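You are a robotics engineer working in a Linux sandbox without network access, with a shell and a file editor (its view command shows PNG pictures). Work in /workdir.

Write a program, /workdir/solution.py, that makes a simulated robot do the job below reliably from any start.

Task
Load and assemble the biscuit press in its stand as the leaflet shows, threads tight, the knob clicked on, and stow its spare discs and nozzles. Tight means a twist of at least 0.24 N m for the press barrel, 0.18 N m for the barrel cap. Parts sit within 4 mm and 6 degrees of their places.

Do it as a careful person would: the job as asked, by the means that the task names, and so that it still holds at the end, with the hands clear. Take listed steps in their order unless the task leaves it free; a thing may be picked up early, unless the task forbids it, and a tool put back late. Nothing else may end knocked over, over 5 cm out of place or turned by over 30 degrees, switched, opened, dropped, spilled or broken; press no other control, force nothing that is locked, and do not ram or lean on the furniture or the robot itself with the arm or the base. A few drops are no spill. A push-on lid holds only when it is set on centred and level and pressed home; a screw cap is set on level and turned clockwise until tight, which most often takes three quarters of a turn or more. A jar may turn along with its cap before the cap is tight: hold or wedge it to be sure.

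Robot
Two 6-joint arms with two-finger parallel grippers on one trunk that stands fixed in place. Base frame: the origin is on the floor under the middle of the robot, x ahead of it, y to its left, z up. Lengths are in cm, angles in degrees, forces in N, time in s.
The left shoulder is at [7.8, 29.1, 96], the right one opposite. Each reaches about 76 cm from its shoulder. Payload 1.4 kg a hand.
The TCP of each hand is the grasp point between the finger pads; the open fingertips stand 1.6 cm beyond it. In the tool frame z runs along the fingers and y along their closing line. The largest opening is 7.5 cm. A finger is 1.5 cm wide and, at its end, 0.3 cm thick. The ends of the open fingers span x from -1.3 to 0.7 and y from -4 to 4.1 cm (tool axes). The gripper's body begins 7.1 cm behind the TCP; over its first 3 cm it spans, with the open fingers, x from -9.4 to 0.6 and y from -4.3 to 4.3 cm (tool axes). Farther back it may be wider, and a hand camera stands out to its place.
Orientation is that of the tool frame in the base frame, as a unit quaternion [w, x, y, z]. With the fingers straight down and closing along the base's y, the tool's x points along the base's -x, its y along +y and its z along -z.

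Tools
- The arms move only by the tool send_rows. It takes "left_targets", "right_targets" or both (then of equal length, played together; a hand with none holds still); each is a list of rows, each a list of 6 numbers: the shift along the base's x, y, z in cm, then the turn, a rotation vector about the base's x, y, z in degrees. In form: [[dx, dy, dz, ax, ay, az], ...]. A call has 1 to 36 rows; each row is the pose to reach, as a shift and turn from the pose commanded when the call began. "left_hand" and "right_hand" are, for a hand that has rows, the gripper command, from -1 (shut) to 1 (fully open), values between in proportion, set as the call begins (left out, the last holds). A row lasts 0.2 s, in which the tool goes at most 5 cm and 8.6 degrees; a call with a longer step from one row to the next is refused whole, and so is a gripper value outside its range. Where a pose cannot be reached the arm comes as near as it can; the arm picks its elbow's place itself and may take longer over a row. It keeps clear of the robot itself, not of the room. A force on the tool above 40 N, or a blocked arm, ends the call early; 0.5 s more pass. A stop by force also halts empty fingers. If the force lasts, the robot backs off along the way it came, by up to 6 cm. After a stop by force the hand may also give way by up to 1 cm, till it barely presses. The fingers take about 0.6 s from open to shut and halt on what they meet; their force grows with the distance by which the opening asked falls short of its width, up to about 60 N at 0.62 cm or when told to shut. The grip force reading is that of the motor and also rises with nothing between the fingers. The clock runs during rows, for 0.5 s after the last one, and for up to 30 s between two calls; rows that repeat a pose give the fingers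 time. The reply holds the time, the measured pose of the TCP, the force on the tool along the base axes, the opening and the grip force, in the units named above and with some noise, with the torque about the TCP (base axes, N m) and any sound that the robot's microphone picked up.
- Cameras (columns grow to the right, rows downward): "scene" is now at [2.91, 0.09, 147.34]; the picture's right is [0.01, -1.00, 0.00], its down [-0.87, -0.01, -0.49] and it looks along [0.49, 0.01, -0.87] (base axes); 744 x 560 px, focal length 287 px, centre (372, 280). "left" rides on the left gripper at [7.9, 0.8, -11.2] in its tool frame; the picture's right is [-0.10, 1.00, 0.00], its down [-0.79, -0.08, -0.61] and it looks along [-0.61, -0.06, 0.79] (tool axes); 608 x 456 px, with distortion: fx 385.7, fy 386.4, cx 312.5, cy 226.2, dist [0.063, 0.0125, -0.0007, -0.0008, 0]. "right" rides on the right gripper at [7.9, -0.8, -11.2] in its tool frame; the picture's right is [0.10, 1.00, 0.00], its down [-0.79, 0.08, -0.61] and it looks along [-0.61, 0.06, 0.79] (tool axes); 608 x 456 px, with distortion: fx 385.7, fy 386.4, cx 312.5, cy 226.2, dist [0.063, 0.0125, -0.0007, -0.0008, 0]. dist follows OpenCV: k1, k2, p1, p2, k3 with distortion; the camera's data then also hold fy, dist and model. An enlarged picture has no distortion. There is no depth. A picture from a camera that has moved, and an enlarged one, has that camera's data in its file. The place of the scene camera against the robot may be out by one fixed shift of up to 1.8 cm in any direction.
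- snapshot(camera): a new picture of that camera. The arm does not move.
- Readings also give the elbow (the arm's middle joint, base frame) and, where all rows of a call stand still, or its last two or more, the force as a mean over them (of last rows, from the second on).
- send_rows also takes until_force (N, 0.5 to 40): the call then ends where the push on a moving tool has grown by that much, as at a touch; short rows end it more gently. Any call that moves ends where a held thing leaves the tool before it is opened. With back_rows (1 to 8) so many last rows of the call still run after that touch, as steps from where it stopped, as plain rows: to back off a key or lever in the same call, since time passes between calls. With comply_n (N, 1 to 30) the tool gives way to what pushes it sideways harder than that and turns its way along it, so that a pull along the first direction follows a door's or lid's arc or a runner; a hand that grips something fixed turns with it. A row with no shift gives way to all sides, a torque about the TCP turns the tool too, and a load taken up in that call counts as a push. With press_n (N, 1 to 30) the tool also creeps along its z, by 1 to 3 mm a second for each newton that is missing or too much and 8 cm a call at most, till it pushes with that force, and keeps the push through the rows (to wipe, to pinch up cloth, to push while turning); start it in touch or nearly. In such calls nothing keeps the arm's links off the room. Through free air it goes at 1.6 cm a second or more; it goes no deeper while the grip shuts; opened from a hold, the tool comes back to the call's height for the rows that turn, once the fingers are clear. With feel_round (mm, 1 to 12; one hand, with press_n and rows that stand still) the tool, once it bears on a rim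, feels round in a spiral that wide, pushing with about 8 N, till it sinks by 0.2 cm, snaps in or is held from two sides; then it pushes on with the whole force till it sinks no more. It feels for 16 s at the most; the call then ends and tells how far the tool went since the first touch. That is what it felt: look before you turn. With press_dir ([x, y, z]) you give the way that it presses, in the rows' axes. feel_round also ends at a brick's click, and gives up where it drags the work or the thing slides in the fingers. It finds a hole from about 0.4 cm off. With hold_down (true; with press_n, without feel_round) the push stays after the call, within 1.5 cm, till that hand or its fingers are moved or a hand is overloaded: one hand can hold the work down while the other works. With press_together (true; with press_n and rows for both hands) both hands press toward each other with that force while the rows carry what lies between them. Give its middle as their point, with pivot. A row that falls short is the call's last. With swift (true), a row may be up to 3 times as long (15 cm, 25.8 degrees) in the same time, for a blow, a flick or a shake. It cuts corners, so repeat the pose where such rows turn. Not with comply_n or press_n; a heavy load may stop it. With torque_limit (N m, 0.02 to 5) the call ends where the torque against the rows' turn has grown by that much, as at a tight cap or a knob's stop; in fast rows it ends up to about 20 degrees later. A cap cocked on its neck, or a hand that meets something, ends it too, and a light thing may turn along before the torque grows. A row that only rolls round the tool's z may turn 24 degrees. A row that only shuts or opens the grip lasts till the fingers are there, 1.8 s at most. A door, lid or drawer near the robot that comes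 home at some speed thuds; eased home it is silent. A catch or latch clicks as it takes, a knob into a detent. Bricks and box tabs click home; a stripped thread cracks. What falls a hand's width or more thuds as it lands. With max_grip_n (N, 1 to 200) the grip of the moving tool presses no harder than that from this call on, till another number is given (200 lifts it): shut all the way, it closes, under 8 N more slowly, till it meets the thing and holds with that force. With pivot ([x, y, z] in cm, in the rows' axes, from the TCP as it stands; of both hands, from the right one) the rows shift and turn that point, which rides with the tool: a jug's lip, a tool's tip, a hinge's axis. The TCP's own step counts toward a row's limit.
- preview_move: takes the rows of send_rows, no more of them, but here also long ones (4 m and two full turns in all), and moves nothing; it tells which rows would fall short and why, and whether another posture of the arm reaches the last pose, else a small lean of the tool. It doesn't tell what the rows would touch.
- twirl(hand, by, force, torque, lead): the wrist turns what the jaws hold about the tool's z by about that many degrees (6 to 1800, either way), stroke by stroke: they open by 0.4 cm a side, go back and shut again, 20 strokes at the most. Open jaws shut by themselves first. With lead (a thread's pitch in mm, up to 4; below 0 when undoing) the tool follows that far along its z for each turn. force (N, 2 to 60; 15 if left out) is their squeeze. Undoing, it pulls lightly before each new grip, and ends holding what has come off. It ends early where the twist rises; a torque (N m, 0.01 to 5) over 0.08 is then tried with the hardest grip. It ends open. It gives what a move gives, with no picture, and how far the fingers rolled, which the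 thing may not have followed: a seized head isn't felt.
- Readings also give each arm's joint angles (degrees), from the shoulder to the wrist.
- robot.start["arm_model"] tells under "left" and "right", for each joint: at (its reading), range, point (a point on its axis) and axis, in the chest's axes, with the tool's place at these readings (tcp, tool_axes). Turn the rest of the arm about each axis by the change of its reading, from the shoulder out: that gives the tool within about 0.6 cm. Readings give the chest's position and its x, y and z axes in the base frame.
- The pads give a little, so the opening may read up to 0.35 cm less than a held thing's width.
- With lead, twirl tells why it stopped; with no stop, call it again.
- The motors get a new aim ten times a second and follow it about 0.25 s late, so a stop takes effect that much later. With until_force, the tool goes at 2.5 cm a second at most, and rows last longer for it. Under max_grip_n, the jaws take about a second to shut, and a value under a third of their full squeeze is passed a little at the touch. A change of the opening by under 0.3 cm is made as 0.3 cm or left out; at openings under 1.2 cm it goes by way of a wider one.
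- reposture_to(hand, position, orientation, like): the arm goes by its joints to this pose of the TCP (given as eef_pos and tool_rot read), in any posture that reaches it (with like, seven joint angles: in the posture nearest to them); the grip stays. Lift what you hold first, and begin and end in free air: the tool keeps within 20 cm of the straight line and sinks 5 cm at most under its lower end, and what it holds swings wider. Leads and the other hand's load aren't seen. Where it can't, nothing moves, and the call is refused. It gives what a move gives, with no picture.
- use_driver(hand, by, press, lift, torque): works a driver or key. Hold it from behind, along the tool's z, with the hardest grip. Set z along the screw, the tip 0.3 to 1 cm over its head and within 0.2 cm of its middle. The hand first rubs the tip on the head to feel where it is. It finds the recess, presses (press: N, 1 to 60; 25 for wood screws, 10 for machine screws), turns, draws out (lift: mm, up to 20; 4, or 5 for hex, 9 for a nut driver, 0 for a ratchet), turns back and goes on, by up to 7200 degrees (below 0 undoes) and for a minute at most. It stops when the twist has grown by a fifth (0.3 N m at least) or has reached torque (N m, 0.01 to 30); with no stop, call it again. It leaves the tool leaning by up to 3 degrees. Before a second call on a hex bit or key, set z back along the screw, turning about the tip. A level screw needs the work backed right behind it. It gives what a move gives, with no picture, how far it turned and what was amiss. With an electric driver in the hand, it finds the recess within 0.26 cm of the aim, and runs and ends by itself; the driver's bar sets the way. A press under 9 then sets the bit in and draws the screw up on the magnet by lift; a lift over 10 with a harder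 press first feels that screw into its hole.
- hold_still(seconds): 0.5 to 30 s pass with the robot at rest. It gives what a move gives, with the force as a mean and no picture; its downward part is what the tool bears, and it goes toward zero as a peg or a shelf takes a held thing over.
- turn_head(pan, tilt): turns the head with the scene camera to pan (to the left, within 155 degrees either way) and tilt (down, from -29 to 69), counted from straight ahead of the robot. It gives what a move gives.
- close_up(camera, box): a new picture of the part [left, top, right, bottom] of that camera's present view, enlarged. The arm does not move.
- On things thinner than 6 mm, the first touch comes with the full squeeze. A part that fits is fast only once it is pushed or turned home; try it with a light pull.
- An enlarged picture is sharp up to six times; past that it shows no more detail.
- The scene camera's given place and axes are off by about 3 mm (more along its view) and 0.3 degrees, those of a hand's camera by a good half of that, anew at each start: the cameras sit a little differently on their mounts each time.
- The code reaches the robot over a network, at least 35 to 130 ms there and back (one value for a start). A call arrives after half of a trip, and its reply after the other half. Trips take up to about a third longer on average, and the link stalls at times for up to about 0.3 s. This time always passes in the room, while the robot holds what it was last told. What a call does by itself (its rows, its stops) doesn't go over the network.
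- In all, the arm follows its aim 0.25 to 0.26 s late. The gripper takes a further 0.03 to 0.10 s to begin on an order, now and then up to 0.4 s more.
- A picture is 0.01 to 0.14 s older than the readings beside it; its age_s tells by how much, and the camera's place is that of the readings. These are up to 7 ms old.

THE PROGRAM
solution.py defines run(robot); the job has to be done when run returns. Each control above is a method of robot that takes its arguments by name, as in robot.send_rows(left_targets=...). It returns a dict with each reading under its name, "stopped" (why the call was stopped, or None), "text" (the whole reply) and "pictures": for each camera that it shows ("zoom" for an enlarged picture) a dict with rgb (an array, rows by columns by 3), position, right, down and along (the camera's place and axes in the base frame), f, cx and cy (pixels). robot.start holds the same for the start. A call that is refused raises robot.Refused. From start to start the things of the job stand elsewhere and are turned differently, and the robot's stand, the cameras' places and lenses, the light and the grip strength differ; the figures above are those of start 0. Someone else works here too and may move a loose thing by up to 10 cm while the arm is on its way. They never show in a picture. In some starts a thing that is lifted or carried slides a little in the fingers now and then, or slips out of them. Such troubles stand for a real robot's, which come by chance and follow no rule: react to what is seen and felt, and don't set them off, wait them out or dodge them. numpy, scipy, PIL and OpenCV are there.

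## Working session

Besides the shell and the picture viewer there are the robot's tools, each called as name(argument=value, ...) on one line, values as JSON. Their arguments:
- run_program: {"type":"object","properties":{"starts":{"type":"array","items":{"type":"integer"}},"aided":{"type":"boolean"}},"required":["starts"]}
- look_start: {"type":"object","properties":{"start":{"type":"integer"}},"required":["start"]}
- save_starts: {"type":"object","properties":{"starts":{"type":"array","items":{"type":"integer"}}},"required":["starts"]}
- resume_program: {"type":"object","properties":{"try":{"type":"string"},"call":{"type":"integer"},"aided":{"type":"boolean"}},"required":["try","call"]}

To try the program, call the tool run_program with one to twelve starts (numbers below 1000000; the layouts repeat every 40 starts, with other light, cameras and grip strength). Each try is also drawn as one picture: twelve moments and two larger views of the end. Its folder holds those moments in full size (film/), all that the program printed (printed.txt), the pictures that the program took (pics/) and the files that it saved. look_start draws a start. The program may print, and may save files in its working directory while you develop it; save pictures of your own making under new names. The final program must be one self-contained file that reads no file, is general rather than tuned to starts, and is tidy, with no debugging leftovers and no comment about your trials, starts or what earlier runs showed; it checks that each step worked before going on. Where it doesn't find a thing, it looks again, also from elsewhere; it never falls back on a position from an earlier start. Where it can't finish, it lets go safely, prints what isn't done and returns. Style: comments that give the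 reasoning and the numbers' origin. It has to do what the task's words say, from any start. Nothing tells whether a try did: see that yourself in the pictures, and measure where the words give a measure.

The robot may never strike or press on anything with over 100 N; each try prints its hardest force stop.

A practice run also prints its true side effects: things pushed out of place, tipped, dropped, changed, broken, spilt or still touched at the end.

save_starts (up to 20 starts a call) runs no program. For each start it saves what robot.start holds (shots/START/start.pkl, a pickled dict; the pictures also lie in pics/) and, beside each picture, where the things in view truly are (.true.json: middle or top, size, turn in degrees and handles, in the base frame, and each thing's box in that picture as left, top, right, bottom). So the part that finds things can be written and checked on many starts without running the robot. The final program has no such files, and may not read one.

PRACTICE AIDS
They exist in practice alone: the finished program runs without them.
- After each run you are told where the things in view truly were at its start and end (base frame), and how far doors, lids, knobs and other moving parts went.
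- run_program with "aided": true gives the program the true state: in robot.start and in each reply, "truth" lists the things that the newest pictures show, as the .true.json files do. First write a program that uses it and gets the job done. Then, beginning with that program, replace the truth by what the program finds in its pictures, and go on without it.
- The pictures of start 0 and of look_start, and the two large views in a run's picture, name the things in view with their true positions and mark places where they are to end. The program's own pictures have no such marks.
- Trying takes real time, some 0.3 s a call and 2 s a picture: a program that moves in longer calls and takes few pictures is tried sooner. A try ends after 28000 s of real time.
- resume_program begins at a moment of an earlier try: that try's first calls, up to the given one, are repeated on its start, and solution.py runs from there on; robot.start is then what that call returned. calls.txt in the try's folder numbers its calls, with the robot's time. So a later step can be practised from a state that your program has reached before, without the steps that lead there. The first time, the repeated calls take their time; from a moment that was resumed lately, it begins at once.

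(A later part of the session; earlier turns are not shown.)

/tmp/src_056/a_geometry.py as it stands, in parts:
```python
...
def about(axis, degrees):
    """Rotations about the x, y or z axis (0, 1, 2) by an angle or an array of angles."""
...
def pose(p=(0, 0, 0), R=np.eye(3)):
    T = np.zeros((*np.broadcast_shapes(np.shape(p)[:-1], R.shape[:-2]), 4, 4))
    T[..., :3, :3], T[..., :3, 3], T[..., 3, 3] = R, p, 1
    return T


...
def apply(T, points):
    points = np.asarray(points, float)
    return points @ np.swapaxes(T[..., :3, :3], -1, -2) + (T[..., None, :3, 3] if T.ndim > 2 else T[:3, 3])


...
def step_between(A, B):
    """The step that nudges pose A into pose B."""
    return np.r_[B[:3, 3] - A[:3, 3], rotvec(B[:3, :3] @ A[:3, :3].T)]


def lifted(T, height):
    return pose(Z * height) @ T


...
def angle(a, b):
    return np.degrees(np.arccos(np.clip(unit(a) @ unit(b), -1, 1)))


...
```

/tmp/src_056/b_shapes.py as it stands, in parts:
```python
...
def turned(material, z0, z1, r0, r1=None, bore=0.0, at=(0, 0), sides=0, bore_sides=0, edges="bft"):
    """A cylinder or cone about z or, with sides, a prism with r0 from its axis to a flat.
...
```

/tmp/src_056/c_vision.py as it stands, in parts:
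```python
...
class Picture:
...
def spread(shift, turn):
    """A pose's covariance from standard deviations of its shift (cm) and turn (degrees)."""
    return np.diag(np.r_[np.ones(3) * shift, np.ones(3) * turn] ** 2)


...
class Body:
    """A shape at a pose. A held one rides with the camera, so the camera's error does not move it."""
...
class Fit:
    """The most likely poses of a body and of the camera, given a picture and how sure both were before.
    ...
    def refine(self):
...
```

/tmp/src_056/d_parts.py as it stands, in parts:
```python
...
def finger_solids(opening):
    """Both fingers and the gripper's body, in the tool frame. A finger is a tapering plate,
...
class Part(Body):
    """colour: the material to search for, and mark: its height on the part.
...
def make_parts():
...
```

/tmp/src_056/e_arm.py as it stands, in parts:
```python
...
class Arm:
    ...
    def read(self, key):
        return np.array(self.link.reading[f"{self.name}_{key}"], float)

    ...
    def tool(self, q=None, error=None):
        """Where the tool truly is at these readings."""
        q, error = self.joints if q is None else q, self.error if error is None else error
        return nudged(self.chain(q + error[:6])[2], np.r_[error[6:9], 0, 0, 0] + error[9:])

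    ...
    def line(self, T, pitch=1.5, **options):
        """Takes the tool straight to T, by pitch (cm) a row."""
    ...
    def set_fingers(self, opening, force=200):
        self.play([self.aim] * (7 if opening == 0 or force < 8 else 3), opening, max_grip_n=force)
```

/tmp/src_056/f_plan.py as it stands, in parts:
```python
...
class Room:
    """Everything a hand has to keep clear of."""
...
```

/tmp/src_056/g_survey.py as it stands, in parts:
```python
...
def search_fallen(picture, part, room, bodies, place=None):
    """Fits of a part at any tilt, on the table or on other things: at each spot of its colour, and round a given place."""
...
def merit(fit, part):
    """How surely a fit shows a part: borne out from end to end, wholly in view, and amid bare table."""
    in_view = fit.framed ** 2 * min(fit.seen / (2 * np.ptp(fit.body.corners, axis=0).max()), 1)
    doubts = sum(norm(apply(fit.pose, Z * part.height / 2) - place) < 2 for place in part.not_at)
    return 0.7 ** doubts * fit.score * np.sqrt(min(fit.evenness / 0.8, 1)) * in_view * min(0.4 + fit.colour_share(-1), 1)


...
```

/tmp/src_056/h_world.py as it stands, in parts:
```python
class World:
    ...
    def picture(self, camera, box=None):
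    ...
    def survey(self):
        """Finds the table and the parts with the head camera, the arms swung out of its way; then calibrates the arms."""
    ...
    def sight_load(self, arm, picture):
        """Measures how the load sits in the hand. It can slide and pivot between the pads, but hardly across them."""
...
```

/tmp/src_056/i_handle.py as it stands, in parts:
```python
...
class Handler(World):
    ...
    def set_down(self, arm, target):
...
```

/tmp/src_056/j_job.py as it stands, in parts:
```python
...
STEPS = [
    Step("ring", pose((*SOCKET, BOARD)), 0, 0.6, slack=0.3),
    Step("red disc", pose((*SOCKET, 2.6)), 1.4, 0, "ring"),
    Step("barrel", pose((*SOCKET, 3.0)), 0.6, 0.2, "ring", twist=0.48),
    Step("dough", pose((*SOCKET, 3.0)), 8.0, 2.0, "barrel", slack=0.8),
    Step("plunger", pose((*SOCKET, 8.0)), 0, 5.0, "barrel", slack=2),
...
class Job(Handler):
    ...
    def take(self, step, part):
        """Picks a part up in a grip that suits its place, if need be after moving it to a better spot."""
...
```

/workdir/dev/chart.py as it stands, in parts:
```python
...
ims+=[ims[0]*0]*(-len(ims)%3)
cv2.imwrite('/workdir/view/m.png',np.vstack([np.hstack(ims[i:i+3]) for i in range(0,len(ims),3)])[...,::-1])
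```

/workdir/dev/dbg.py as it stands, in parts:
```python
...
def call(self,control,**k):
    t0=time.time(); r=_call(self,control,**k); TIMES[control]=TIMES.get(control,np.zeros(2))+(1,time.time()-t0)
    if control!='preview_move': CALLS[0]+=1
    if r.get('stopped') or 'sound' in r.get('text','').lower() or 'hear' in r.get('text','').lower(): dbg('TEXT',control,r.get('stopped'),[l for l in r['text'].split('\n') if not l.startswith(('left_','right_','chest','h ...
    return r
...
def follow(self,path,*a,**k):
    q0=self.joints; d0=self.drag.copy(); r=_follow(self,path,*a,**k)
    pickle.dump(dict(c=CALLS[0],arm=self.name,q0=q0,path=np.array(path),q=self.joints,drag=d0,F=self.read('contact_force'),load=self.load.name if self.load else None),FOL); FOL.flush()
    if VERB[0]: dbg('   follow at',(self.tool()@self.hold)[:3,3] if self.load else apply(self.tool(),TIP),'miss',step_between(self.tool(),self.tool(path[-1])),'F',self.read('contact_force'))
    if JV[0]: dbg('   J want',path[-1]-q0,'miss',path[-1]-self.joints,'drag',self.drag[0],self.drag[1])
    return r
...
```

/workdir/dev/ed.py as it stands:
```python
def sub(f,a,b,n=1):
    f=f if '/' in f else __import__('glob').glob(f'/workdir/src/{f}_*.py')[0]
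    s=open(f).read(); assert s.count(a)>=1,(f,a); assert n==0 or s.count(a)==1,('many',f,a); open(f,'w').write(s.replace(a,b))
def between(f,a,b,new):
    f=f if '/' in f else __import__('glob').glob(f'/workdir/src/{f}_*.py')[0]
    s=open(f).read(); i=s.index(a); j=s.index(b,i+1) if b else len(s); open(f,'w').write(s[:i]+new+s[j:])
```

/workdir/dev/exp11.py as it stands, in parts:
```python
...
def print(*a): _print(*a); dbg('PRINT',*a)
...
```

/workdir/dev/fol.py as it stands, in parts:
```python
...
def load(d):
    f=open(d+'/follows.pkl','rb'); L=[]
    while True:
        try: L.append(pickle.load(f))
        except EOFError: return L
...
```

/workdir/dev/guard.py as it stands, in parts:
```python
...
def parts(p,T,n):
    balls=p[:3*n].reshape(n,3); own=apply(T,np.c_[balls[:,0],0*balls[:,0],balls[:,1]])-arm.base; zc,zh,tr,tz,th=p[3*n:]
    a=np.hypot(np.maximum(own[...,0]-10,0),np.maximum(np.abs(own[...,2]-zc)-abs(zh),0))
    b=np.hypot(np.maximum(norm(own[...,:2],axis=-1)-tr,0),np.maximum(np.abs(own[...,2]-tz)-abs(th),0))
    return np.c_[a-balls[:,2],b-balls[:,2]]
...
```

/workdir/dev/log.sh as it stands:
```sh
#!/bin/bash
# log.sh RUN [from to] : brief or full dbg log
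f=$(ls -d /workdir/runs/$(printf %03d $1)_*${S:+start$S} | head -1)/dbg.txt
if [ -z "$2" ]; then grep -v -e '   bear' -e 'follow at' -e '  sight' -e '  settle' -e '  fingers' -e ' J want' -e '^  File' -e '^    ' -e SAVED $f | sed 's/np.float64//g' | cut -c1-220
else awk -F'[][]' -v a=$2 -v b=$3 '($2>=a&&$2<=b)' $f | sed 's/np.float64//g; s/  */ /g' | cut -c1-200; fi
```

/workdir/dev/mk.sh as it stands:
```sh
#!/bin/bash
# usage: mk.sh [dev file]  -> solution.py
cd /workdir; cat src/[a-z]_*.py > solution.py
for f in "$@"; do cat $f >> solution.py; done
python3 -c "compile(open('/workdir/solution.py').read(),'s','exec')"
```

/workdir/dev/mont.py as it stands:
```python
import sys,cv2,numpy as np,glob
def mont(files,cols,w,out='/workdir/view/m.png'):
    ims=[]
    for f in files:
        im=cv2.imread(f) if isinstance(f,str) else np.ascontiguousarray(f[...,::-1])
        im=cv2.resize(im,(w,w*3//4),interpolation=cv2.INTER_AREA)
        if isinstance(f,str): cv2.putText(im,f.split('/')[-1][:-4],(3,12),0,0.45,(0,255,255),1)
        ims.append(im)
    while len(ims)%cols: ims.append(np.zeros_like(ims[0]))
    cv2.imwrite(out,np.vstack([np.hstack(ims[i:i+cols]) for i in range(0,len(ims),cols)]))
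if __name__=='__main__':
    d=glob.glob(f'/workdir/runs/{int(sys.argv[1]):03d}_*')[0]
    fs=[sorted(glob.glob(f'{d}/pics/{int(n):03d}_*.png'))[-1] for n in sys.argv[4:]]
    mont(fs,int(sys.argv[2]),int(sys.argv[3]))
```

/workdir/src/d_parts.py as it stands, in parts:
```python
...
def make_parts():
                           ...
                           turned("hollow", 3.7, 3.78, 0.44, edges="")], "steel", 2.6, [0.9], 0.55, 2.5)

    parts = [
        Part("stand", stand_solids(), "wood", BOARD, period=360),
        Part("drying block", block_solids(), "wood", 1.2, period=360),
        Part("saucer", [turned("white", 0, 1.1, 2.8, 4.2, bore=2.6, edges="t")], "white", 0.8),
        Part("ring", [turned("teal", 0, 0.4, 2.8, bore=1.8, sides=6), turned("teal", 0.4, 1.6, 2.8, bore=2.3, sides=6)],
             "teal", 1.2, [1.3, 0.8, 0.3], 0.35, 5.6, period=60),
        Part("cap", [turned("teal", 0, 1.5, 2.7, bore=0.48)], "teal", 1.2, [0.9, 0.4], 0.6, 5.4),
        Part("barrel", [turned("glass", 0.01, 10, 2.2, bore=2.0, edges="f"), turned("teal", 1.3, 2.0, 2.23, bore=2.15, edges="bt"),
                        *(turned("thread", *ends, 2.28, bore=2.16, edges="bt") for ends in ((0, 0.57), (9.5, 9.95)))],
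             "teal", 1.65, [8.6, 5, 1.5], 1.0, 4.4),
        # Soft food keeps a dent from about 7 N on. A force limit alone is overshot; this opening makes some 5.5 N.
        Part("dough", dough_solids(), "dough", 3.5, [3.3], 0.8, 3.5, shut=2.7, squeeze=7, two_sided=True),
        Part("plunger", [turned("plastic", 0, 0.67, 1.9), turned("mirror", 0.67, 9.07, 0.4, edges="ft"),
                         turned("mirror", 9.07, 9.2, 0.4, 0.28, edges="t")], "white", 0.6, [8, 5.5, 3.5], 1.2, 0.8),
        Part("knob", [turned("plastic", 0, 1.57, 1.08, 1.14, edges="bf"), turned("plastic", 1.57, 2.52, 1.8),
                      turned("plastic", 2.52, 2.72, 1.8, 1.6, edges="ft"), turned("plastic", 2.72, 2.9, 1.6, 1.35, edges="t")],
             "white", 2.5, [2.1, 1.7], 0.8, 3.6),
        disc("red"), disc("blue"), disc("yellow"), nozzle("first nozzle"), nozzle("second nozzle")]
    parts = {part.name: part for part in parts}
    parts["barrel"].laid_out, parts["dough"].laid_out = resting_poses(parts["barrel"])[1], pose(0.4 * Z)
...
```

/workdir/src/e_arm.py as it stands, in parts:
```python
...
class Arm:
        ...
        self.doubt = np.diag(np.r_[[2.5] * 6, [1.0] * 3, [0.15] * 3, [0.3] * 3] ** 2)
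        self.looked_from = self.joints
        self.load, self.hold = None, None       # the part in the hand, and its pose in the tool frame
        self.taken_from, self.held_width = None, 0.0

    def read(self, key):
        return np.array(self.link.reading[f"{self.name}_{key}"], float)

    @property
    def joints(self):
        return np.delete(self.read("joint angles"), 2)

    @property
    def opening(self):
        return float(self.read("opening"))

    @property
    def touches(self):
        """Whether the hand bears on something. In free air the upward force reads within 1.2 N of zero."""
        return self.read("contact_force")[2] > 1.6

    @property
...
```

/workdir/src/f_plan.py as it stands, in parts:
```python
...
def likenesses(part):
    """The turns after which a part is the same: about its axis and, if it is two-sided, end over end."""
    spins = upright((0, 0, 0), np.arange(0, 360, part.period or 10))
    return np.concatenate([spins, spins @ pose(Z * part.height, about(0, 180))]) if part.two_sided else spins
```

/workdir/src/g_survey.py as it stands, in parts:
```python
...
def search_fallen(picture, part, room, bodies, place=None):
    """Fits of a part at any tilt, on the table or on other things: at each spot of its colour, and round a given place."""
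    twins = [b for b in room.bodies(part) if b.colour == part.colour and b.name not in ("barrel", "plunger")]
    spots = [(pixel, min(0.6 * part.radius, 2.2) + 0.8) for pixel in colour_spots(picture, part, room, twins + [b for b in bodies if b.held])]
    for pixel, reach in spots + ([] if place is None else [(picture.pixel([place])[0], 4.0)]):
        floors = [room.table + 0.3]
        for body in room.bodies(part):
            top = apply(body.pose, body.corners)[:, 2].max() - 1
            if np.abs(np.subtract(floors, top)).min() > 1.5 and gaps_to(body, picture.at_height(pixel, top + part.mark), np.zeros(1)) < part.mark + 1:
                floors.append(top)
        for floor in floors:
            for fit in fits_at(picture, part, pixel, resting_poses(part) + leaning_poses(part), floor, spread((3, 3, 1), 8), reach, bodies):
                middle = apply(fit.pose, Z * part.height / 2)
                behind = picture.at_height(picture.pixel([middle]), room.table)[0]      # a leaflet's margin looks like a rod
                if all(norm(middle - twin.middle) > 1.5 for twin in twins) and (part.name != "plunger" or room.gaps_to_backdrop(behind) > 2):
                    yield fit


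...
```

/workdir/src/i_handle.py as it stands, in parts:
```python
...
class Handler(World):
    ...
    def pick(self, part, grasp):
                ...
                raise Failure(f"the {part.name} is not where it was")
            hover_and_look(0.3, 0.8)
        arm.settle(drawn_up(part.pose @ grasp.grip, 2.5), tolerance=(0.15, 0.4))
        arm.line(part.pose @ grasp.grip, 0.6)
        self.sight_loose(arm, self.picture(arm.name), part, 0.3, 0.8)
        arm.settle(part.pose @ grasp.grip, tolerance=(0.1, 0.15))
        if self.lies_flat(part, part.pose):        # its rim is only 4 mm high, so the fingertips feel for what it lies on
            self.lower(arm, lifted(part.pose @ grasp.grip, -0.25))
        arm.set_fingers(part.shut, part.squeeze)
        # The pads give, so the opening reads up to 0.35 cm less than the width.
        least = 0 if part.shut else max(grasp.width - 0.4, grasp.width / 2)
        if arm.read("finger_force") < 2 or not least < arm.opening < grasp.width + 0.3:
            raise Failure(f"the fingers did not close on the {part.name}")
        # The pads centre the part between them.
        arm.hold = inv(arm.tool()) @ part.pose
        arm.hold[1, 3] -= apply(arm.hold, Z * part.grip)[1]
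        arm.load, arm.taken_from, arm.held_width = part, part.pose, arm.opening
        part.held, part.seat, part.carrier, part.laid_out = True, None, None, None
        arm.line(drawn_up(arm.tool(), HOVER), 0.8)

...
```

```bash
cd /workdir && cat > dev/exp22.py <<'E'

def run(robot):
    w=W[0]=_Job(robot); w.survey(); part=w.parts['dough']; step=STEPS[3]
    home=None
    for cap in (3,2,3,2,4,2):
        part.squeeze=cap
        try:
            g,turn=w.take(step,part); arm=g.arm; h0=arm.hold.copy(); home=arm.taken_from if home is None else home
            def look():
                ok=w.sight_load(arm,w.picture(arm.name)); s=step_between(h0,arm.hold)
                return f"{int(ok)} x{s[0]:.1f} z{s[2]:.1f} r{s[4]:.0f} {arm.opening:.2f}/{float(arm.read('finger_force')):.1f}"
            out=[look()]; w.link.call('hold_still',seconds=6); out.append(look())
            arm.line(lifted(arm.tool(),3)); q=arm.joints; far=q+np.r_[8,0,0,0,0,-150*np.sign(q[5])*0.75]
            for k in range(2):
                for goal in (far,q): arm.follow([goal]); out.append(look())
            print(cap,' | '.join(out))
            w.set_down(arm,home)
        except Failure as e:
            print('FAIL',cap,' | '.join(out),e); break
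E
python3 - <<'E'
exec(open('/workdir/dev/ed.py').read())
sub('d',"shut=2.7, squeeze=7,","shut=2.7, squeeze=3,")
sub('i','arm.read("finger_force") < 2 or','arm.read("finger_force") < 1.5 or')
E
dev/mk.sh dev/dbg.py dev/exp11.py dev/exp22.py
```

```text
(no output)
```

run_program(starts=[7,6], aided=true)

```text
start 7: the program ran to its end; ended at 255 s after 126 calls; force stops 0; side effects: none; picture: runs/059_start7/film.png
truly, at the start (base frame, cm): press stand middle [49.6, 3.5, 74.9], turned -91.0 degrees; six-sided end ring middle [55.8, 27.7, 73.8], turned 41.0 degrees; pattern disc middle [50.8, -16.9, 75.4], turned -81.0 degrees; chilled dough roll middle [35.9, 13.0, 75.9], turned 89.0 degrees; plunger middle [36.9, 31.5, 77.6], turned -122.0 degrees; piping nozzle middle [36.1, 3.4, 74.9], turned 84.0 degrees; piping nozzle middle [36.7, -26.3, 74.9], turned 90.0 degrees; press barrel middle [39.6, 22.4, 75.3], turned 15.0 degrees; barrel cap middle [49.1, 39.6, 73.7], turned -122.0 degrees; plunger knob middle [39.7, 44.5, 74.4], turned 19.0 degrees; drying block middle [51.4, -20.7, 74.4], turned -81.0 degrees; saucer middle [35.9, 13.0, 73.6], turned 89.0 degrees; leaflet middle [67.7, -2.8, 86.3], turned -91.0 degrees; pineapple biscuit middle [37.4, 53.6, 74.5], turned -70.0 degrees; pineapple biscuit middle [43.2, 53.6, 74.5], turned 170.0 degrees
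truly, at the end (base frame, cm): press stand middle [49.6, 3.5, 74.9], turned -91.0 degrees; six-sided end ring middle [55.8, 27.7, 73.8], turned 41.0 degrees; pattern disc middle [50.8, -16.9, 75.4], turned -81.0 degrees; pattern disc middle [53.9, -23.8, 76.4], turned -81.0 degrees; pattern disc middle [49.6, -24.5, 76.4], turned -81.0 degrees; chilled dough roll middle [35.5, 13.5, 75.9], turned 81.0 degrees; plunger middle [36.9, 31.5, 77.6], turned -122.0 degrees; piping nozzle middle [36.1, 3.4, 74.9], turned 84.0 degrees; piping nozzle middle [36.7, -26.3, 74.9], turned 90.0 degrees; press barrel middle [39.6, 22.4, 75.3], turned 15.0 degrees; barrel cap middle [49.1, 39.6, 73.7], turned -122.0 degrees; plunger knob middle [39.7, 44.5, 74.4], turned 19.0 degrees; saucer middle [35.9, 13.0, 73.6], turned 89.0 degrees; leaflet middle [67.7, -2.8, 86.3], turned -91.0 degrees; drying block middle [51.4, -20.7, 74.4], turned -81.0 degrees; pineapple biscuit middle [37.4, 53.6, 74.5], turned -70.0 degrees
3 1 x-0.1 z0.0 r-1 2.96/2.7 | 1 x-0.1 z0.1 r-1 2.96/3.5 | 1 x-0.0 z0.1 r-0 2.96/3.0 | 1 x-0.1 z0.0 r-1 2.96/3.2 | 1 x-0.0 z0.1 r-0 2.96/3.0 | 1 x-0.1 z0.0 r-1 2.96/3.2
2 1 x-0.0 z0.1 r-1 2.96/3.7 | 1 x-0.0 z0.1 r-1 2.96/3.4 | 1 x-0.0 z0.1 r-0 2.96/3.7 | 1 x-0.0 z0.1 r-1 2.96/3.7 | 1 x-0.0 z0.1 r-0 2.96/3.5 | 1 x-0.0 z0.1 r-1 2.96/3.5
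3 1 x-0.1 z0.1 r-1 2.94/3.9 | 1 x-0.1 z0.1 r-1 2.94/3.0 | 1 x-0.0 z0.1 r-0 2.94/4.0 | 1 x-0.1 z0.1 r-1 2.94/3.5 | 1 x-0.0 z0.1 r-0 2.94/3.7 | 1 x-0.1 z0.4 r-3 2.94/3.4
FAIL 2 1 x-0.1 z0.1 r-1 2.94/3.9 | 1 x-0.1 z0.1 r-1 2.94/3.0 | 1 x-0.0 z0.1 r-0 2.94/4.0 | 1 x-0.1 z0.1 r-1 2.94/3.5 | 1 x-0.0 z0.1 r-0 2.94/3.7 | 1 x-0.1 z0.4 r-3 2.94/3.4 the left arm was stopped: stopped in row 9 (left hand): the held thing left the tool; the commanded pose is now the measured one

start 6: the program ran to its end; ended at 141 s after 65 calls; force stops 0; side effects: none; picture: runs/059_start6/film.png
truly, at the start (base frame, cm): press stand middle [49.6, 11.9, 74.9], turned -92.0 degrees; six-sided end ring middle [41.5, 34.6, 73.8], turned 179.0 degrees; pattern disc middle [43.9, -3.7, 75.4], turned -90.0 degrees; pattern disc middle [45.9, -11.0, 76.4], turned -90.0 degrees; pattern disc middle [41.5, -11.0, 76.4], turned -90.0 degrees; chilled dough roll middle [32.5, 8.6, 75.9], turned 115.0 degrees; plunger middle [31.6, 42.1, 77.6], turned -155.0 degrees; piping nozzle middle [49.6, -17.3, 74.9], turned -178.0 degrees; piping nozzle middle [54.1, -22.0, 74.9], turned -37.0 degrees; press barrel middle [41.0, 45.8, 75.3], turned 105.0 degrees; barrel cap middle [50.5, 33.2, 73.7], turned -45.0 degrees; plunger knob middle [59.3, 38.9, 74.4], turned -77.0 degrees; saucer middle [32.5, 8.6, 73.6], turned 115.0 degrees; pineapple biscuit middle [32.4, 58.6, 74.5], turned -70.0 degrees; pineapple biscuit middle [38.2, 58.6, 74.5], turned 170.0 degrees; drying block middle [43.8, -7.5, 74.4], turned -90.0 degrees
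truly, at the end (base frame, cm): press stand middle [49.6, 11.9, 74.9], turned -92.0 degrees; six-sided end ring middle [41.5, 34.6, 73.8], turned 179.0 degrees; pattern disc middle [43.9, -3.7, 75.4], turned -90.0 degrees; pattern disc middle [45.9, -11.0, 76.4], turned -90.0 degrees; pattern disc middle [41.5, -11.0, 76.4], turned -90.0 degrees; chilled dough roll middle [32.6, 8.7, 75.9], turned 122.0 degrees; plunger middle [31.6, 42.1, 77.6], turned -155.0 degrees; piping nozzle middle [49.6, -17.3, 74.9], turned -178.0 degrees; piping nozzle middle [54.1, -22.0, 74.9], turned -37.0 degrees; press barrel middle [41.0, 45.8, 75.3], turned 105.0 degrees; barrel cap middle [50.5, 33.2, 73.7], turned -45.0 degrees; plunger knob middle [59.3, 38.9, 74.4], turned -77.0 degrees; saucer middle [32.5, 8.6, 73.6], turned 115.0 degrees; drying block middle [43.8, -7.5, 74.4], turned -90.0 degrees; leaflet middle [66.9, 4.8, 86.3], turned -88.0 degrees
3 1 x-0.1 z0.1 r-0 3.07/2.4 | 1 x-0.1 z0.1 r-0 3.07/2.5 | 1 x-0.1 z0.1 r-1 3.07/2.7 | 1 x-0.1 z0.1 r-0 3.07/2.1 | 1 x-0.1 z0.1 r-1 3.07/2.7 | 1 x-0.1 z0.1 r-0 3.07/2.7
FAIL 2 1 x-0.1 z0.1 r-0 3.07/2.4 | 1 x-0.1 z0.1 r-0 3.07/2.5 | 1 x-0.1 z0.1 r-1 3.07/2.7 | 1 x-0.1 z0.1 r-0 3.07/2.1 | 1 x-0.1 z0.1 r-1 3.07/2.7 | 1 x-0.1 z0.1 r-0 3.07/2.7 the left arm was stopped: stopped in row 8 (left hand): the held thing left the tool; the commanded pose is now the measured one
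```

```bash
cd /workdir && S=38 dev/log.sh 56 440 700 | grep -v -e "follow at" -e settle -e "sight stand True" -e SAVED -e "  fallen" | cut -c1-170 | head -70
```

```text
[445] lower 0.11226240437891022 0.0s
[446] fingers 6.790000000000001 -> 6.78 0.1
[448] fingers 7.4 -> 7.46 0.1
[451] sight cap False sc 0.13 0.03/0.13 col 0.87 seen 30 cam [-0.04 -0.07 -0.06 0.02 0.04 0.01] body [ 1.54 2.2 0.01 -2.61 -0.22 2.79]
[453] sight cap True sc 0.26 0.07/0.26 col 0.82 seen 31 cam [-0. -0.03 -0.03 -0.1 0.02 0.01] body [ 0.13 1.45 0.01 2.02 -0.21 -8.03]
[455] sight cap False sc 0.10 0.04/0.10 col 0.61 seen 26 cam [-0.12 0.06 -0.02 0.02 0.06 0.03] body [ 0.38 -0.26 0. 0.18 -0.1 -1.16]
[459] sight cap False sc 0.10 0.05/0.10 col 0.42 seen 24 cam [-0.3 -0.24 -0.01 -0.01 0.1 0.07] body [ 0.68 0.45 0.01 0.04 -0.02 0.71]
[461] fingers 0.0 -> 0.0 21.2
[461] PRINT At the cap: the fingers did not close on the cap.
[464] fingers 1.5 -> 1.49 0.0
[472] fallen cap 6s [((0.03), (0.06), [49.0, 1.1, 88.1], 81), ((0.02), (0.04), [49.3, 2.9, 88.0], 97), ((0.02), (0.03), [49.3, 1.7, 88.0], 106)]
[472] fallen cap 5s [((0.78), (0.78), [38.7, 16.2, 74.6], 0), ((0.78), (0.78), [38.7, 16.2, 74.6], 180), ((0.73), (0.73), [38.4, 16.1, 75.1], 164)]
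[472] fallen cap 8s [((0.09), (0.1), [72.1, -40.0, 76.1], 119), ((0.06), (0.07), [74.6, -40.2, 76.7], 58), ((0.06), (0.15), [65.8, -16.7, 76.7], 91)]
[472] fallen cap 7s [((0.77), (0.77), [38.8, 16.3, 74.3], 1), ((0.77), (0.77), [38.8, 16.3, 74.3], 180), ((0.72), (0.72), [38.6, 16.2, 74.8], 160)]
[472] look_round {'stand': [54, -6, 76], 'drying': [46, -30, 75], 'saucer': [39, 2, 74], 'cap': [39, 16, 75], 'knob': [59, 27, 75], 'blue d': [43, -34, 77], 'yellow': [47
[473] sight stand False sc 0.00 0.00/0.00 col 0.60 seen 0 cam [0. 0. 0. 0. 0. 0.] body [0. 0. 0. 0. 0. 0.]
[475] fingers 7.5 -> 7.5 0.1
[476] sight plunger True sc 0.45 0.45/0.29 col 0.84 seen 19 cam [-0.01 -0. 0. 0. 0.01 0.01] body [ 0.14 -0. -0.01 -0. -0.26 0.01]
[476] seated? plunger (array([ 0.1 , -0. , -0.01]), (0.3)) 
[481] fallen cap 14s [((0.75), (0.75), [38.3, 16.1, 74.5], 160), ((0.74), (0.74), [38.2, 16.1, 74.6], 164), ((0.74), (0.74), [38.3, 16.1, 74.5], 20)]
[483] sight cap True sc 0.57 0.57/0.55 col 0.96 seen 30 cam [-0.04 -0. 0.01 0.02 -0.04 0. ] body [ 0.21 -0.02 -0.1 -2.55 9.25 -0.7 ]
[485] sight cap True sc 0.70 0.70/0.70 col 0.94 seen 29 cam [-0.03 0.01 0. -0. -0.06 0. ] body [ 0.11 -0.03 -0.05 0.71 10.73 -0.1 ]
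[485] SEEK cap [[38.0, 14.0, 76.0], [39.0, 16.0, 75.0]] -> ([38.3, 16.1, 74.4], 'tilt', 180, 'hd', -59) 14s el cap[38.9, 15.4, 73.7]y170t180
[485] find_missing [] 14.4s
[486] fingers 7.4 -> 7.5 0.0
[489] sight cap True sc 0.74 0.74/0.74 col 0.95 seen 20 cam [-0.01 0.01 -0.27 -0.04 0.06 -0. ] body [ 0.44 0.37 0.06 0.14 -0.82 0.63]
[492] sight cap True sc 0.65 0.65/0.65 col 0.91 seen 20 cam [ 0.04 0. -0.03 0.02 0.01 -0.01] body [-0.11 0. 0.01 -1. -0.13 0.28]
[497] fingers 0.0 -> 5.29 26.1
[500] sight_load cap True sc 0.52 0.52/0.54 col 0.73 seen 18 cam [-0. -0. 0. 0. 0. 0.] body [ 0.01 0.18 0.06 0.03 -0. 0.03]
[505] lower 0.28370843661507195 0.0s
[506] fingers 6.890000000000001 -> 6.91 0.1
[508] fingers 7.4 -> 7.37 0.0
[511] sight cap True sc 0.24 0.03/0.24 col 0.90 seen 25 cam [ 0.05 -0.09 0.32 0.07 -0.02 0.01] body [-2.05 2.36 -0.06 -2.16 0.12 -3.78]
[513] sight cap False sc 0.05 0.05/0.06 col 0.49 seen 29 cam [-0.07 0.06 -0.01 0.05 0.04 -0.03] body [ 0.2 -0.19 0. -0.44 -0.03 8.31]
[516] sight cap False sc 0.11 0.04/0.11 col 0.54 seen 26 cam [-0.27 -0.04 0.56 -0.1 -0.01 -0.01] body [ 0.48 0.21 -0.1 -2.17 0.22 -6.27]
[520] fingers 0.0 -> 0.0 41.2
[520] PRINT At the cap: the fingers did not close on the cap.
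[522] fingers 1.5 -> 1.49 0.0
[531] fallen cap 6s [((0.04), (0.77), [36.8, 14.2, 75.6], 17), ((0.04), (0.75), [36.8, 14.3, 75.6], 15), ((0.03), (0.77), [36.9, 14.3, 75.5], 17)]
[531] fallen cap 5s [((0.78), (0.78), [37.4, 14.4, 74.5], 180), ((0.78), (0.78), [37.3, 14.4, 74.5], 0), ((0.78), (0.78), [36.6, 14.2, 75.8], 21)]
[531] fallen cap 8s [((0.08), (0.09), [72.0, -39.7, 76.6], 118), ((0.06), (0.14), [65.8, -16.7, 76.7], 91), ((0.06), (0.07), [74.5, -40.2, 76.8], 58)]
[531] fallen cap 6s [((0.77), (0.77), [37.4, 14.5, 74.4], 0), ((0.77), (0.77), [37.4, 14.5, 74.4], 180), ((0.76), (0.76), [36.7, 14.2, 75.7], 22)]
[531] look_round {'stand': [54, -6, 76], 'drying': [46, -30, 75], 'saucer': [39, 2, 74], 'cap': [37, 14, 74], 'knob': [59, 27, 75], 'blue d': [43, -34, 77], 'yellow': [47
[532] sight stand False sc 0.00 0.00/0.00 col 0.60 seen 0 cam [0. 0. 0. 0. 0. 0.] body [0. 0. 0. 0. 0. 0.]
[534] fingers 7.5 -> 7.5 0.0
[535] sight plunger True sc 0.85 0.85/0.82 col 0.93 seen 14 cam [-0.03 0.02 0. -0. -0. 0.01] body [ 0.19 -0.12 -0.01 0.59 0.58 0. ]
[535] seated? plunger (array([ 0.27, -0.2 , -0.01]), (0.8)) 
[539] fallen cap 13s [((0.74), (0.74), [36.9, 14.3, 74.3], 180), ((0.74), (0.74), [36.9, 14.3, 74.3], 179), ((0.74), (0.74), [36.9, 14.3, 74.3], 0)]
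[541] sight cap True sc 0.72 0.72/0.72 col 0.96 seen 30 cam [-0.01 0.01 -0.01 0.01 0. 0. ] body [ 0.07 -0.11 0.07 -0.41 0.21 -0.15]
[543] sight cap True sc 0.70 0.70/0.70 col 0.96 seen 30 cam [-0. 0.01 -0. 0. -0. -0. ] body [ 0.01 -0.07 0.01 0.64 0.58 -0.06]
[543] SEEK cap [[36.0, 14.0, 76.0], [37.0, 14.0, 74.0]] -> ([37.0, 14.1, 74.4], 'tilt', 180, 'hd', 10) 13s el cap[37.5, 13.6, 73.7]y110t180
[543] find_missing [] 13.5s
[544] fingers 7.4 -> 7.5 0.0
[546] sight cap True sc 0.72 0.72/0.72 col 0.97 seen 20 cam [ 0.02 -0.01 -0.11 -0.02 0.04 0.01] body [-0.01 -0.21 0.02 0.61 -0.53 0.14]
[550] sight cap True sc 0.69 0.69/0.69 col 0.96 seen 20 cam [-0.01 0.03 -0.06 -0.04 0. 0. ] body [ 0.04 -0.08 0.02 1.38 -0.07 -0.09]
[554] fingers 0.0 -> 5.23 25.7
[557] sight_load cap True sc 0.58 0.58/0.57 col 0.78 seen 17 cam [-0. 0. -0. 0. -0. 0.] body [ 0. -0.14 0.1 1.03 0.01 -0.12]
[562] lower 0.0004479897133222721 0.0s
[563] fingers 6.83 -> 6.83 0.0
[565] fingers 7.4 -> 7.39 0.0
[568] sight cap False sc 0.13 0.04/0.13 col 0.84 seen 19 cam [-0.01 0.01 0.01 0.1 0.01 -0. ] body [ 0.3 -1.23 -0. -3.28 -0.01 0.89]
[570] sight cap True sc 0.24 0.04/0.24 col 0.89 seen 30 cam [ 0.02 0.07 0.2 0.13 -0.05 0.01] body [-0.68 -2.94 -0.05 -1.59 0.04 -3.93]
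[572] sight cap False sc 0.14 0.06/0.14 col 0.74 seen 24 cam [-0.09 0.07 0.43 0.1 -0.01 -0.01] body [ 0.25 -0.3 -0.09 0.37 0.27 12.01]
[578] sight cap False sc 0.07 0.07/0.08 col 0.44 seen 22 cam [ 0.01 0.07 -0.08 -0.03 -0. -0. ] body [ 0.03 -0.18 0.02 0.63 -0.08 -1.66]
[580] fingers 0.0 -> 0.0 32.9
[580] PRINT At the cap: the fingers did not close on the cap.
[583] fingers 1.5 -> 1.49 0.0
[591] fallen cap 5s [((0.7), (0.77), [36.6, 9.8, 75.7], 156), ((0.65), (0.75), [37.2, 10.1, 74.4], 179), ((0.62), (0.74), [37.3, 10.1, 74.4], 1)]
[591] fallen cap 5s [((0.77), (0.77), [37.1, 10.0, 74.6], 179), ((0.77), (0.77), [36.6, 9.8, 75.8], 156), ((0.76), (0.76), [37.1, 10.0, 74.6], 0)]
[591] fallen cap 5s [((0.31), (0.71), [36.7, 9.9, 75.5], 144), ((0.29), (0.73), [37.2, 10.1, 74.4], 178), ((0.28), (0.75), [37.2, 10.0, 74.5], 2)]
```

```bash
cd /workdir && python3 - <<'E'
exec(open('/workdir/dev/ed.py').read())
sub('d',"shut=2.7, squeeze=3,","shut=2.7, squeeze=3.5,")
sub('i','arm.read("finger_force") < 1.5 or','arm.read("finger_force") < 2 or')
sub('d',"A force limit alone is overshot; this opening makes some 5.5 N.","A light grip comes out a newton or two harder than asked,\n        # and far harder when the gripper reacts late; so the fingers are also told to stop where it takes about 7 N.")
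sub('i','''        arm.set_fingers(part.shut, part.squeeze)
''','''        with suppress(Stopped):     # when the dough yields, the robot may take it for lost
            arm.set_fingers(part.shut, part.squeeze)
''')
import cv2,numpy as np,glob
fs=[glob.glob(f'runs/056_start38/ov/{n}')[0] for n in ('0401_l.jpg','0424.png','0426.png','0483.png','0485.png','0451_*.jpg')]
ims=[cv2.resize(cv2.imread(f),(608,456)) for f in fs]
cv2.imwrite('view/m.png',np.vstack([np.hstack(ims[:3]),np.hstack(ims[3:])]))
E
```

```text
(no output)
```

View /workdir/view/m.png

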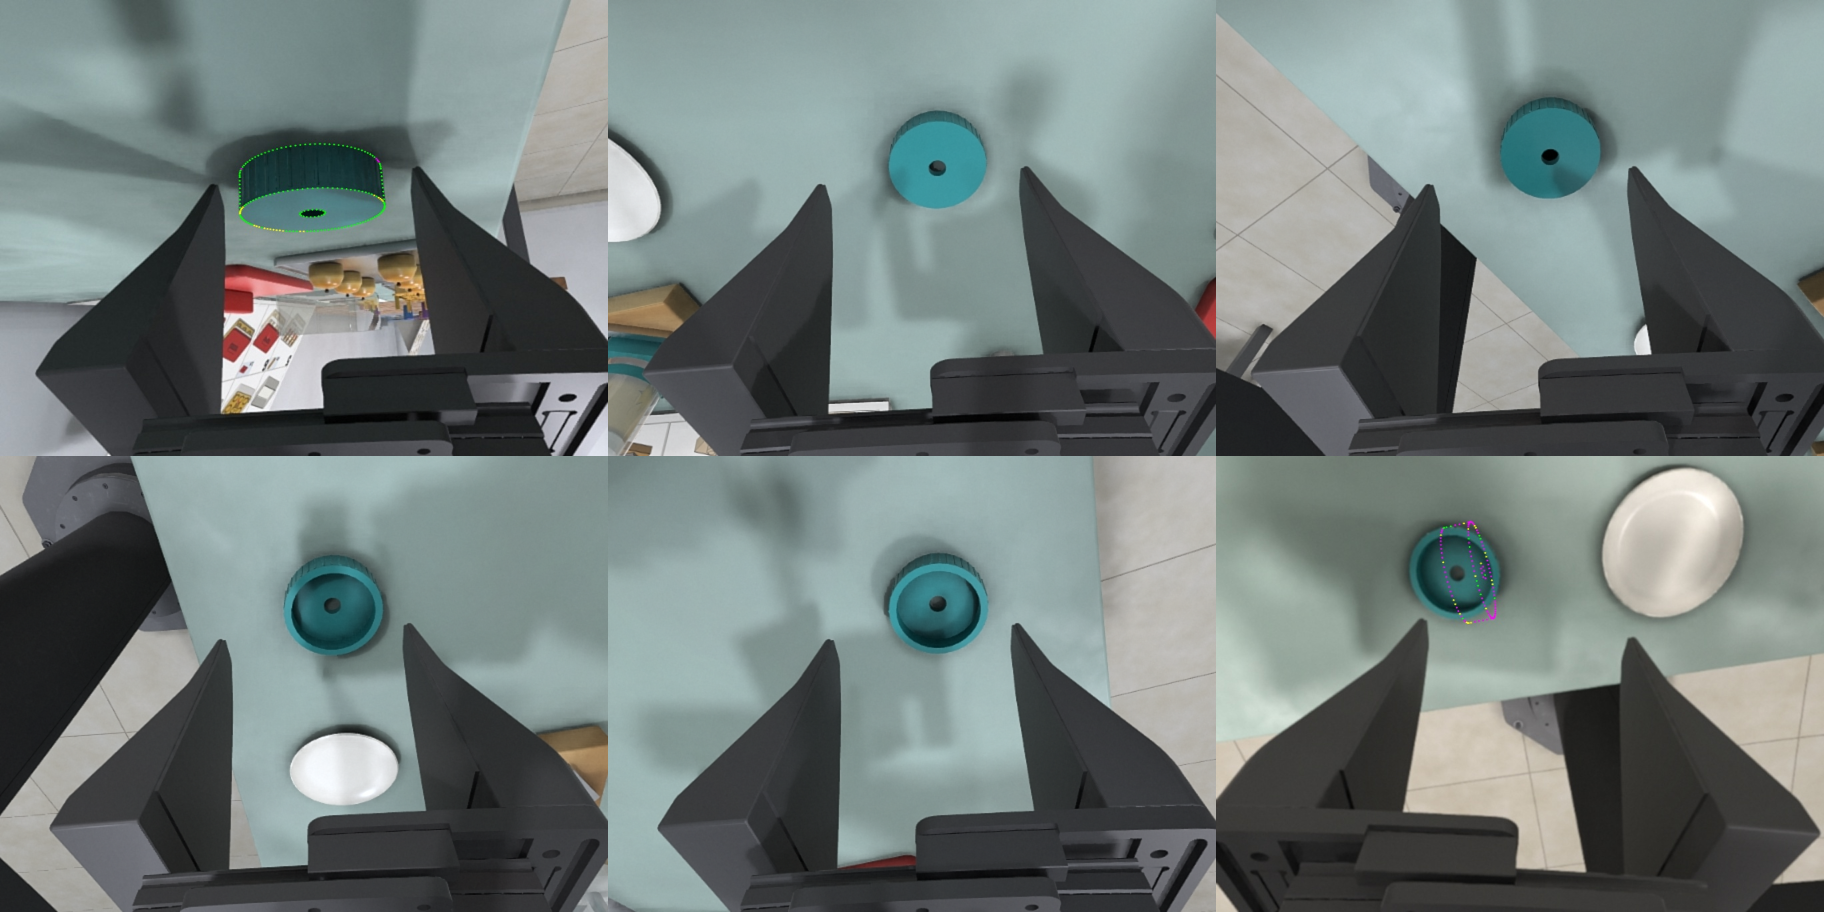

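```bash
cd /workdir && python3 - <<'E'
exec(open('/workdir/dev/ed.py').read())
sub('d','''Part("cap", [turned("teal", 0, 1.5, 2.7, bore=0.48)], "teal"''','''Part("cap", [turned("teal", 0, 1.2, 2.7, bore=2.27), turned("teal", 1.2, 1.5, 2.7, bore=0.48)], "teal"''')
sub('d','''    @property
    def tilt(self):''','''    @property
    def end_over_end(self):
        return pose(Z * self.height, about(0, 180))

    @property
    def tilt(self):''')
sub('f',"spins @ pose(Z * part.height, about(0, 180))","spins @ part.end_over_end")
sub('g','''                middle = apply(fit.pose, Z * part.height / 2)
''','''                # The cap and the ring have the same outline either way up; the way that explains more edges is the true one.
                flipped = Fit(picture, Body(part.solids, fit.pose @ part.end_over_end), spread(0.3, 3), fit.others).refine()
                fit = max(fit, flipped, key=lambda f: f.seen * (f.score - 0.3))
                middle = apply(fit.pose, Z * part.height / 2)
''')
E
cat > dev/fallen.py <<'E'
exec(open('/workdir/dev/lib.py').read())
for f in sorted(sum((glob.glob(a) for a in sys.argv[1:]),[])):
    d=pickle.load(open(f,'rb')); parts=make_parts(); room=Room(parts); room.__dict__.update(d['room'])
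    for n,T in d['poses'].items(): parts[n].pose=T
    part=parts[d['part']]; part.pose=None; pic=Picture(d['shot'],d['hue']); pic.pose=d['pose']
    bodies=room.bodies(part)+[Body(finger_solids(max(d['opening'])),T,True) for m,T in d['hand'] if m=='black']
    t=time.time(); fits=list(search_fallen(pic,part,room,bodies,d['place'])); best=sorted(fits,key=lambda f:-merit(f,part))[:2]
    tr=[(t['centre'],t['tilt']) for t in d['truth'] or [] if t['name'].endswith(part.name.split()[-1])]
    print(f[5:],part.name,f'{time.time()-t:.0f}s',[f"{merit(f,part):.2f} {f.seen:.0f} {apply(f.pose,Z*part.height/2).round(1)} t{angle(f.pose[:3,2],Z):.0f}" for f in best],tr[:1],flush=True)
E
python3 dev/fallen.py 'runs/056_start38/ov/0422_f*.pk' 'runs/056_start38/ov/048?_f*.pk' 'runs/056_start38/ov/0539_f*.pk' 'runs/056_start38/ov/0414_f1.pk' 'runs/056_start38/ov/0472_f1.pk' 'runs/052_start[17]/ov/004[5-9]_f*.pk'
```

```text
052_start1/ov/0048_f0.pk ring 33s ['0.63 71 [44.3 10.7 74.7] t0', '0.63 71 [44.3 10.7 74.7] t0'] [([43.8, 10.0, 73.8], 0)]
052_start7/ov/0048_f0.pk ring 21s ['0.74 81 [52.9 24.6 74.5] t1', '0.72 75 [52.9 24.6 74.5] t0'] [([52.6, 24.2, 73.8], 0)]
056_start38/ov/0414_f1.pk cap 7s ['0.79 47 [38.9 22.8 74.6] t2', '0.74 43 [38.2 22.3 75.7] t18'] [([39.1, 22.0, 73.7], 0)]
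056_start38/ov/0422_f0.pk cap 14s ['0.75 42 [38.5 22.8 74.3] t1', '0.70 38 [38.4 22.7 74.5] t21'] [([39.1, 22.0, 73.7], 0)]
056_start38/ov/0472_f1.pk cap 7s ['0.81 62 [38.5 16.1 74.9] t178', '0.73 43 [37.9 15.9 75.9] t17'] [([38.9, 15.4, 73.7], 180)]
056_start38/ov/0481_f0.pk cap 15s ['0.75 62 [38.3 16.2 74.5] t179', '0.75 62 [38.3 16.2 74.5] t180'] [([38.9, 15.4, 73.7], 180)]
056_start38/ov/0539_f0.pk cap 15s ['0.75 61 [36.8 14.3 74.5] t179', '0.75 62 [36.8 14.3 74.5] t179'] [([37.5, 13.6, 73.7], 180)]
```

```bash
cd /workdir && S=20 dev/log.sh 56 19 36 | cut -c1-170;  S=33 dev/log.sh 56 | sed -n 5,40p | cut -c1-170
```

```text
[19] sight_fingers ? False sc 0.84 0.84 col 0.75 seen 26 cam [ 0. -0.01 -0. -0.02 0.01 -0.04] body [-0. 0. 0. 0. -0. 0.]
[19] sight stand True sc 0.84 0.84/0.84 col 0.96 seen 199 cam [-0.01 -0.28 0.27 0.39 -0.43 -0.32] body [-0. 0. -0. -0. 0. 0.02]
[19] {'stand': [48.1, 4.7, 75.7], 'drying block': [39.3, -20.1, 75.1], 'saucer': [33.3, 11.3, 74.3], 'ring': [30.1, 22.2, 74.6], 'cap': [45.4, 34.2, 74.5], 'barrel': [56.
[19] SAVED survey
[21] find_missing [] 0.0s
[22] fingers 7.5 -> 7.5 0.1
[25] sight ring True sc 0.64 0.64/0.64 col 0.93 seen 76 cam [ 0. 0.2 0.44 -0.28 -0.21 -0.03] body [-0.27 -0.07 -0.01 0.12 0.11 0.21]
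[28] settle 3 calls, miss [ 0.1 -0.05 0.03] [ 0.02 -0.13 -0.19]
[30] sight ring False sc 0.03 0.02/0.03 col 0.30 seen 67 cam [-0.53 -0.44 -0.06 -0.15 -0.08 0.01] body [ 0.22 0.62 0.01 0. -0.01 1.1 ]
[46] gauge ring True sc 0.59 load [-5.82 -0.02  2.38] d ring[35.9, 8.3, 76.1]y40t1
[49] seated? ring (array([-0.02,  0.03,  0.13]), (0.7)) 
[49] DONE ring t=100 d ring[35.9, 8.3, 76.0]y40t0
[51] find_missing [] 0.0s
[63] take ('right', (0.0), 'tilt', (0.0)) 0.3s
[71] lower -0.15610003724458466 0.0s
[72] gauge red disc True sc 0.71 load [-6.06  0.23  3.98] n disc[36.0, 8.6, 77.0]y-50t1 n disc[40.0, -20.9, 76.4]y-85t93 n disc[35.6, -21.3, 76.4]y-85t93
[82] seated? red disc (array([-0.2 ,  0.19,  0.61]), (21.2)) [0.27]
[85] seated? red disc (array([-0.24,  0.17,  0.55]), (21.0)) [0.26]
[87] seated? red disc (array([-0.34,  0.29,  0.79]), (20.8)) [0.43]
[87] PRINT At the red disc: the red disc is not seen in its place.
[94]   fallen red disc 2s [((0.85), (0.85), [34.9, 9.1, 75.9], 46), ((0.78), (0.78), [34.5, 8.8, 77.0], 24), ((0.75), (0.75), [33.7, 8.7, 78.2], 38)]
[94]   fallen red disc 2s [((0.88), (0.88), [34.9, 9.1, 75.9], 45), ((0.83), (0.85), [34.9, 9.2, 75.9], 46), ((0.77), (0.77), [33.7, 8.7, 78.1], 39)]
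[94]   fallen red disc 2s [((0.34), (0.7), [33.9, 8.7, 78.3], 60), ((0.31), (0.81), [34.6, 8.9, 76.6], 18), ((0.29), (0.79), [34.8, 9.2, 75.9], 44)]
[94]   fallen red disc 3s [((0.82), (0.82), [34.5, 8.8, 77.0], 25), ((0.79), (0.81), [34.8, 9.2, 75.9], 42), ((0.77), (0.77), [34.0, 8.7, 77.9], 58)]
[94] look_round {'stand': [36, 3, 75], 'drying': [36, -17, 75], 'saucer': [22, 15, 74], 'cap': [40, 19, 74], 'barrel': [42, 40, 76], 'dough': [22, 15, 76], 'plunge': [37,
[97] seated? red disc (array([-0.08,  0.25,  0.54]), (21.0)) [0.26]
[99] seated? red disc (array([-0.34,  0.29,  0.79]), (20.8)) [0.4]
[100] seated? ring (array([-0.12,  0.  ,  0.24]), (1.9)) 
[102] find_missing [] 0.0s
[118] seated? red disc (array([ 0.09, -0.07,  0.11]), (0.1)) [0.35]
[118] DONE red disc t=226 n disc[36.0, 8.0, 75.8]y-33t0 n disc[40.0, -20.9, 76.4]y-85t93 n disc[35.6, -21.3, 76.4]y-85t93
[120] find_missing [] 0.0s
[128] PRINT At the barrel: the barrel is not where it was.
[135] look_round {'stand': [36, 3, 75], 'drying': [36, -17, 75], 'saucer': [22, 15, 74], 'cap': [40, 19, 74], 'barrel': [44, 32, 76], 'dough': [22, 15, 76], 'plunge': [37
[137] find_missing [] 0.0s
[152] PRINT At the barrel: the left hand does not get where it should.
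[163] look_round {'stand': [36, 3, 75], 'drying': [36, -17, 75], 'saucer': [22, 15, 74], 'cap': [40, 19, 74], 'barrel': [45, 32, 76], 'dough': [22, 15, 76], 'plunge': [37
[165] find_missing [] 0.0s
[187] lower 0.8630687602334035 0.0s
[200] take ('left', (0.0), 'tilt', (0.0)) 3.6s
[206] gauge barrel True sc 0.34 load [-5.7   0.1   4.75] d ring[36.0, 8.0, 76.0]y40t0 barrel[36.1, 8.0, 82.9]y-39t0 el cap[41.0, 18.9, 73.7]y-179t0
[213] lower 1.1130529258175983 0.0s
[215] gauge barrel True sc 0.32 load [-5.85  0.07  4.18] d ring[36.0, 8.0, 76.0]y40t0 barrel[36.1, 8.1, 82.3]y-39t1 el cap[41.0, 18.9, 73.7]y-179t0
[219] lower 1.2069946611417919 0.0s
[222] gauge barrel True sc 0.29 load [-5.83  0.1   4.19] d ring[36.0, 8.0, 76.0]y40t0 barrel[36.1, 8.1, 82.3]y-39t0 el cap[41.0, 18.9, 73.7]y-179t0
```

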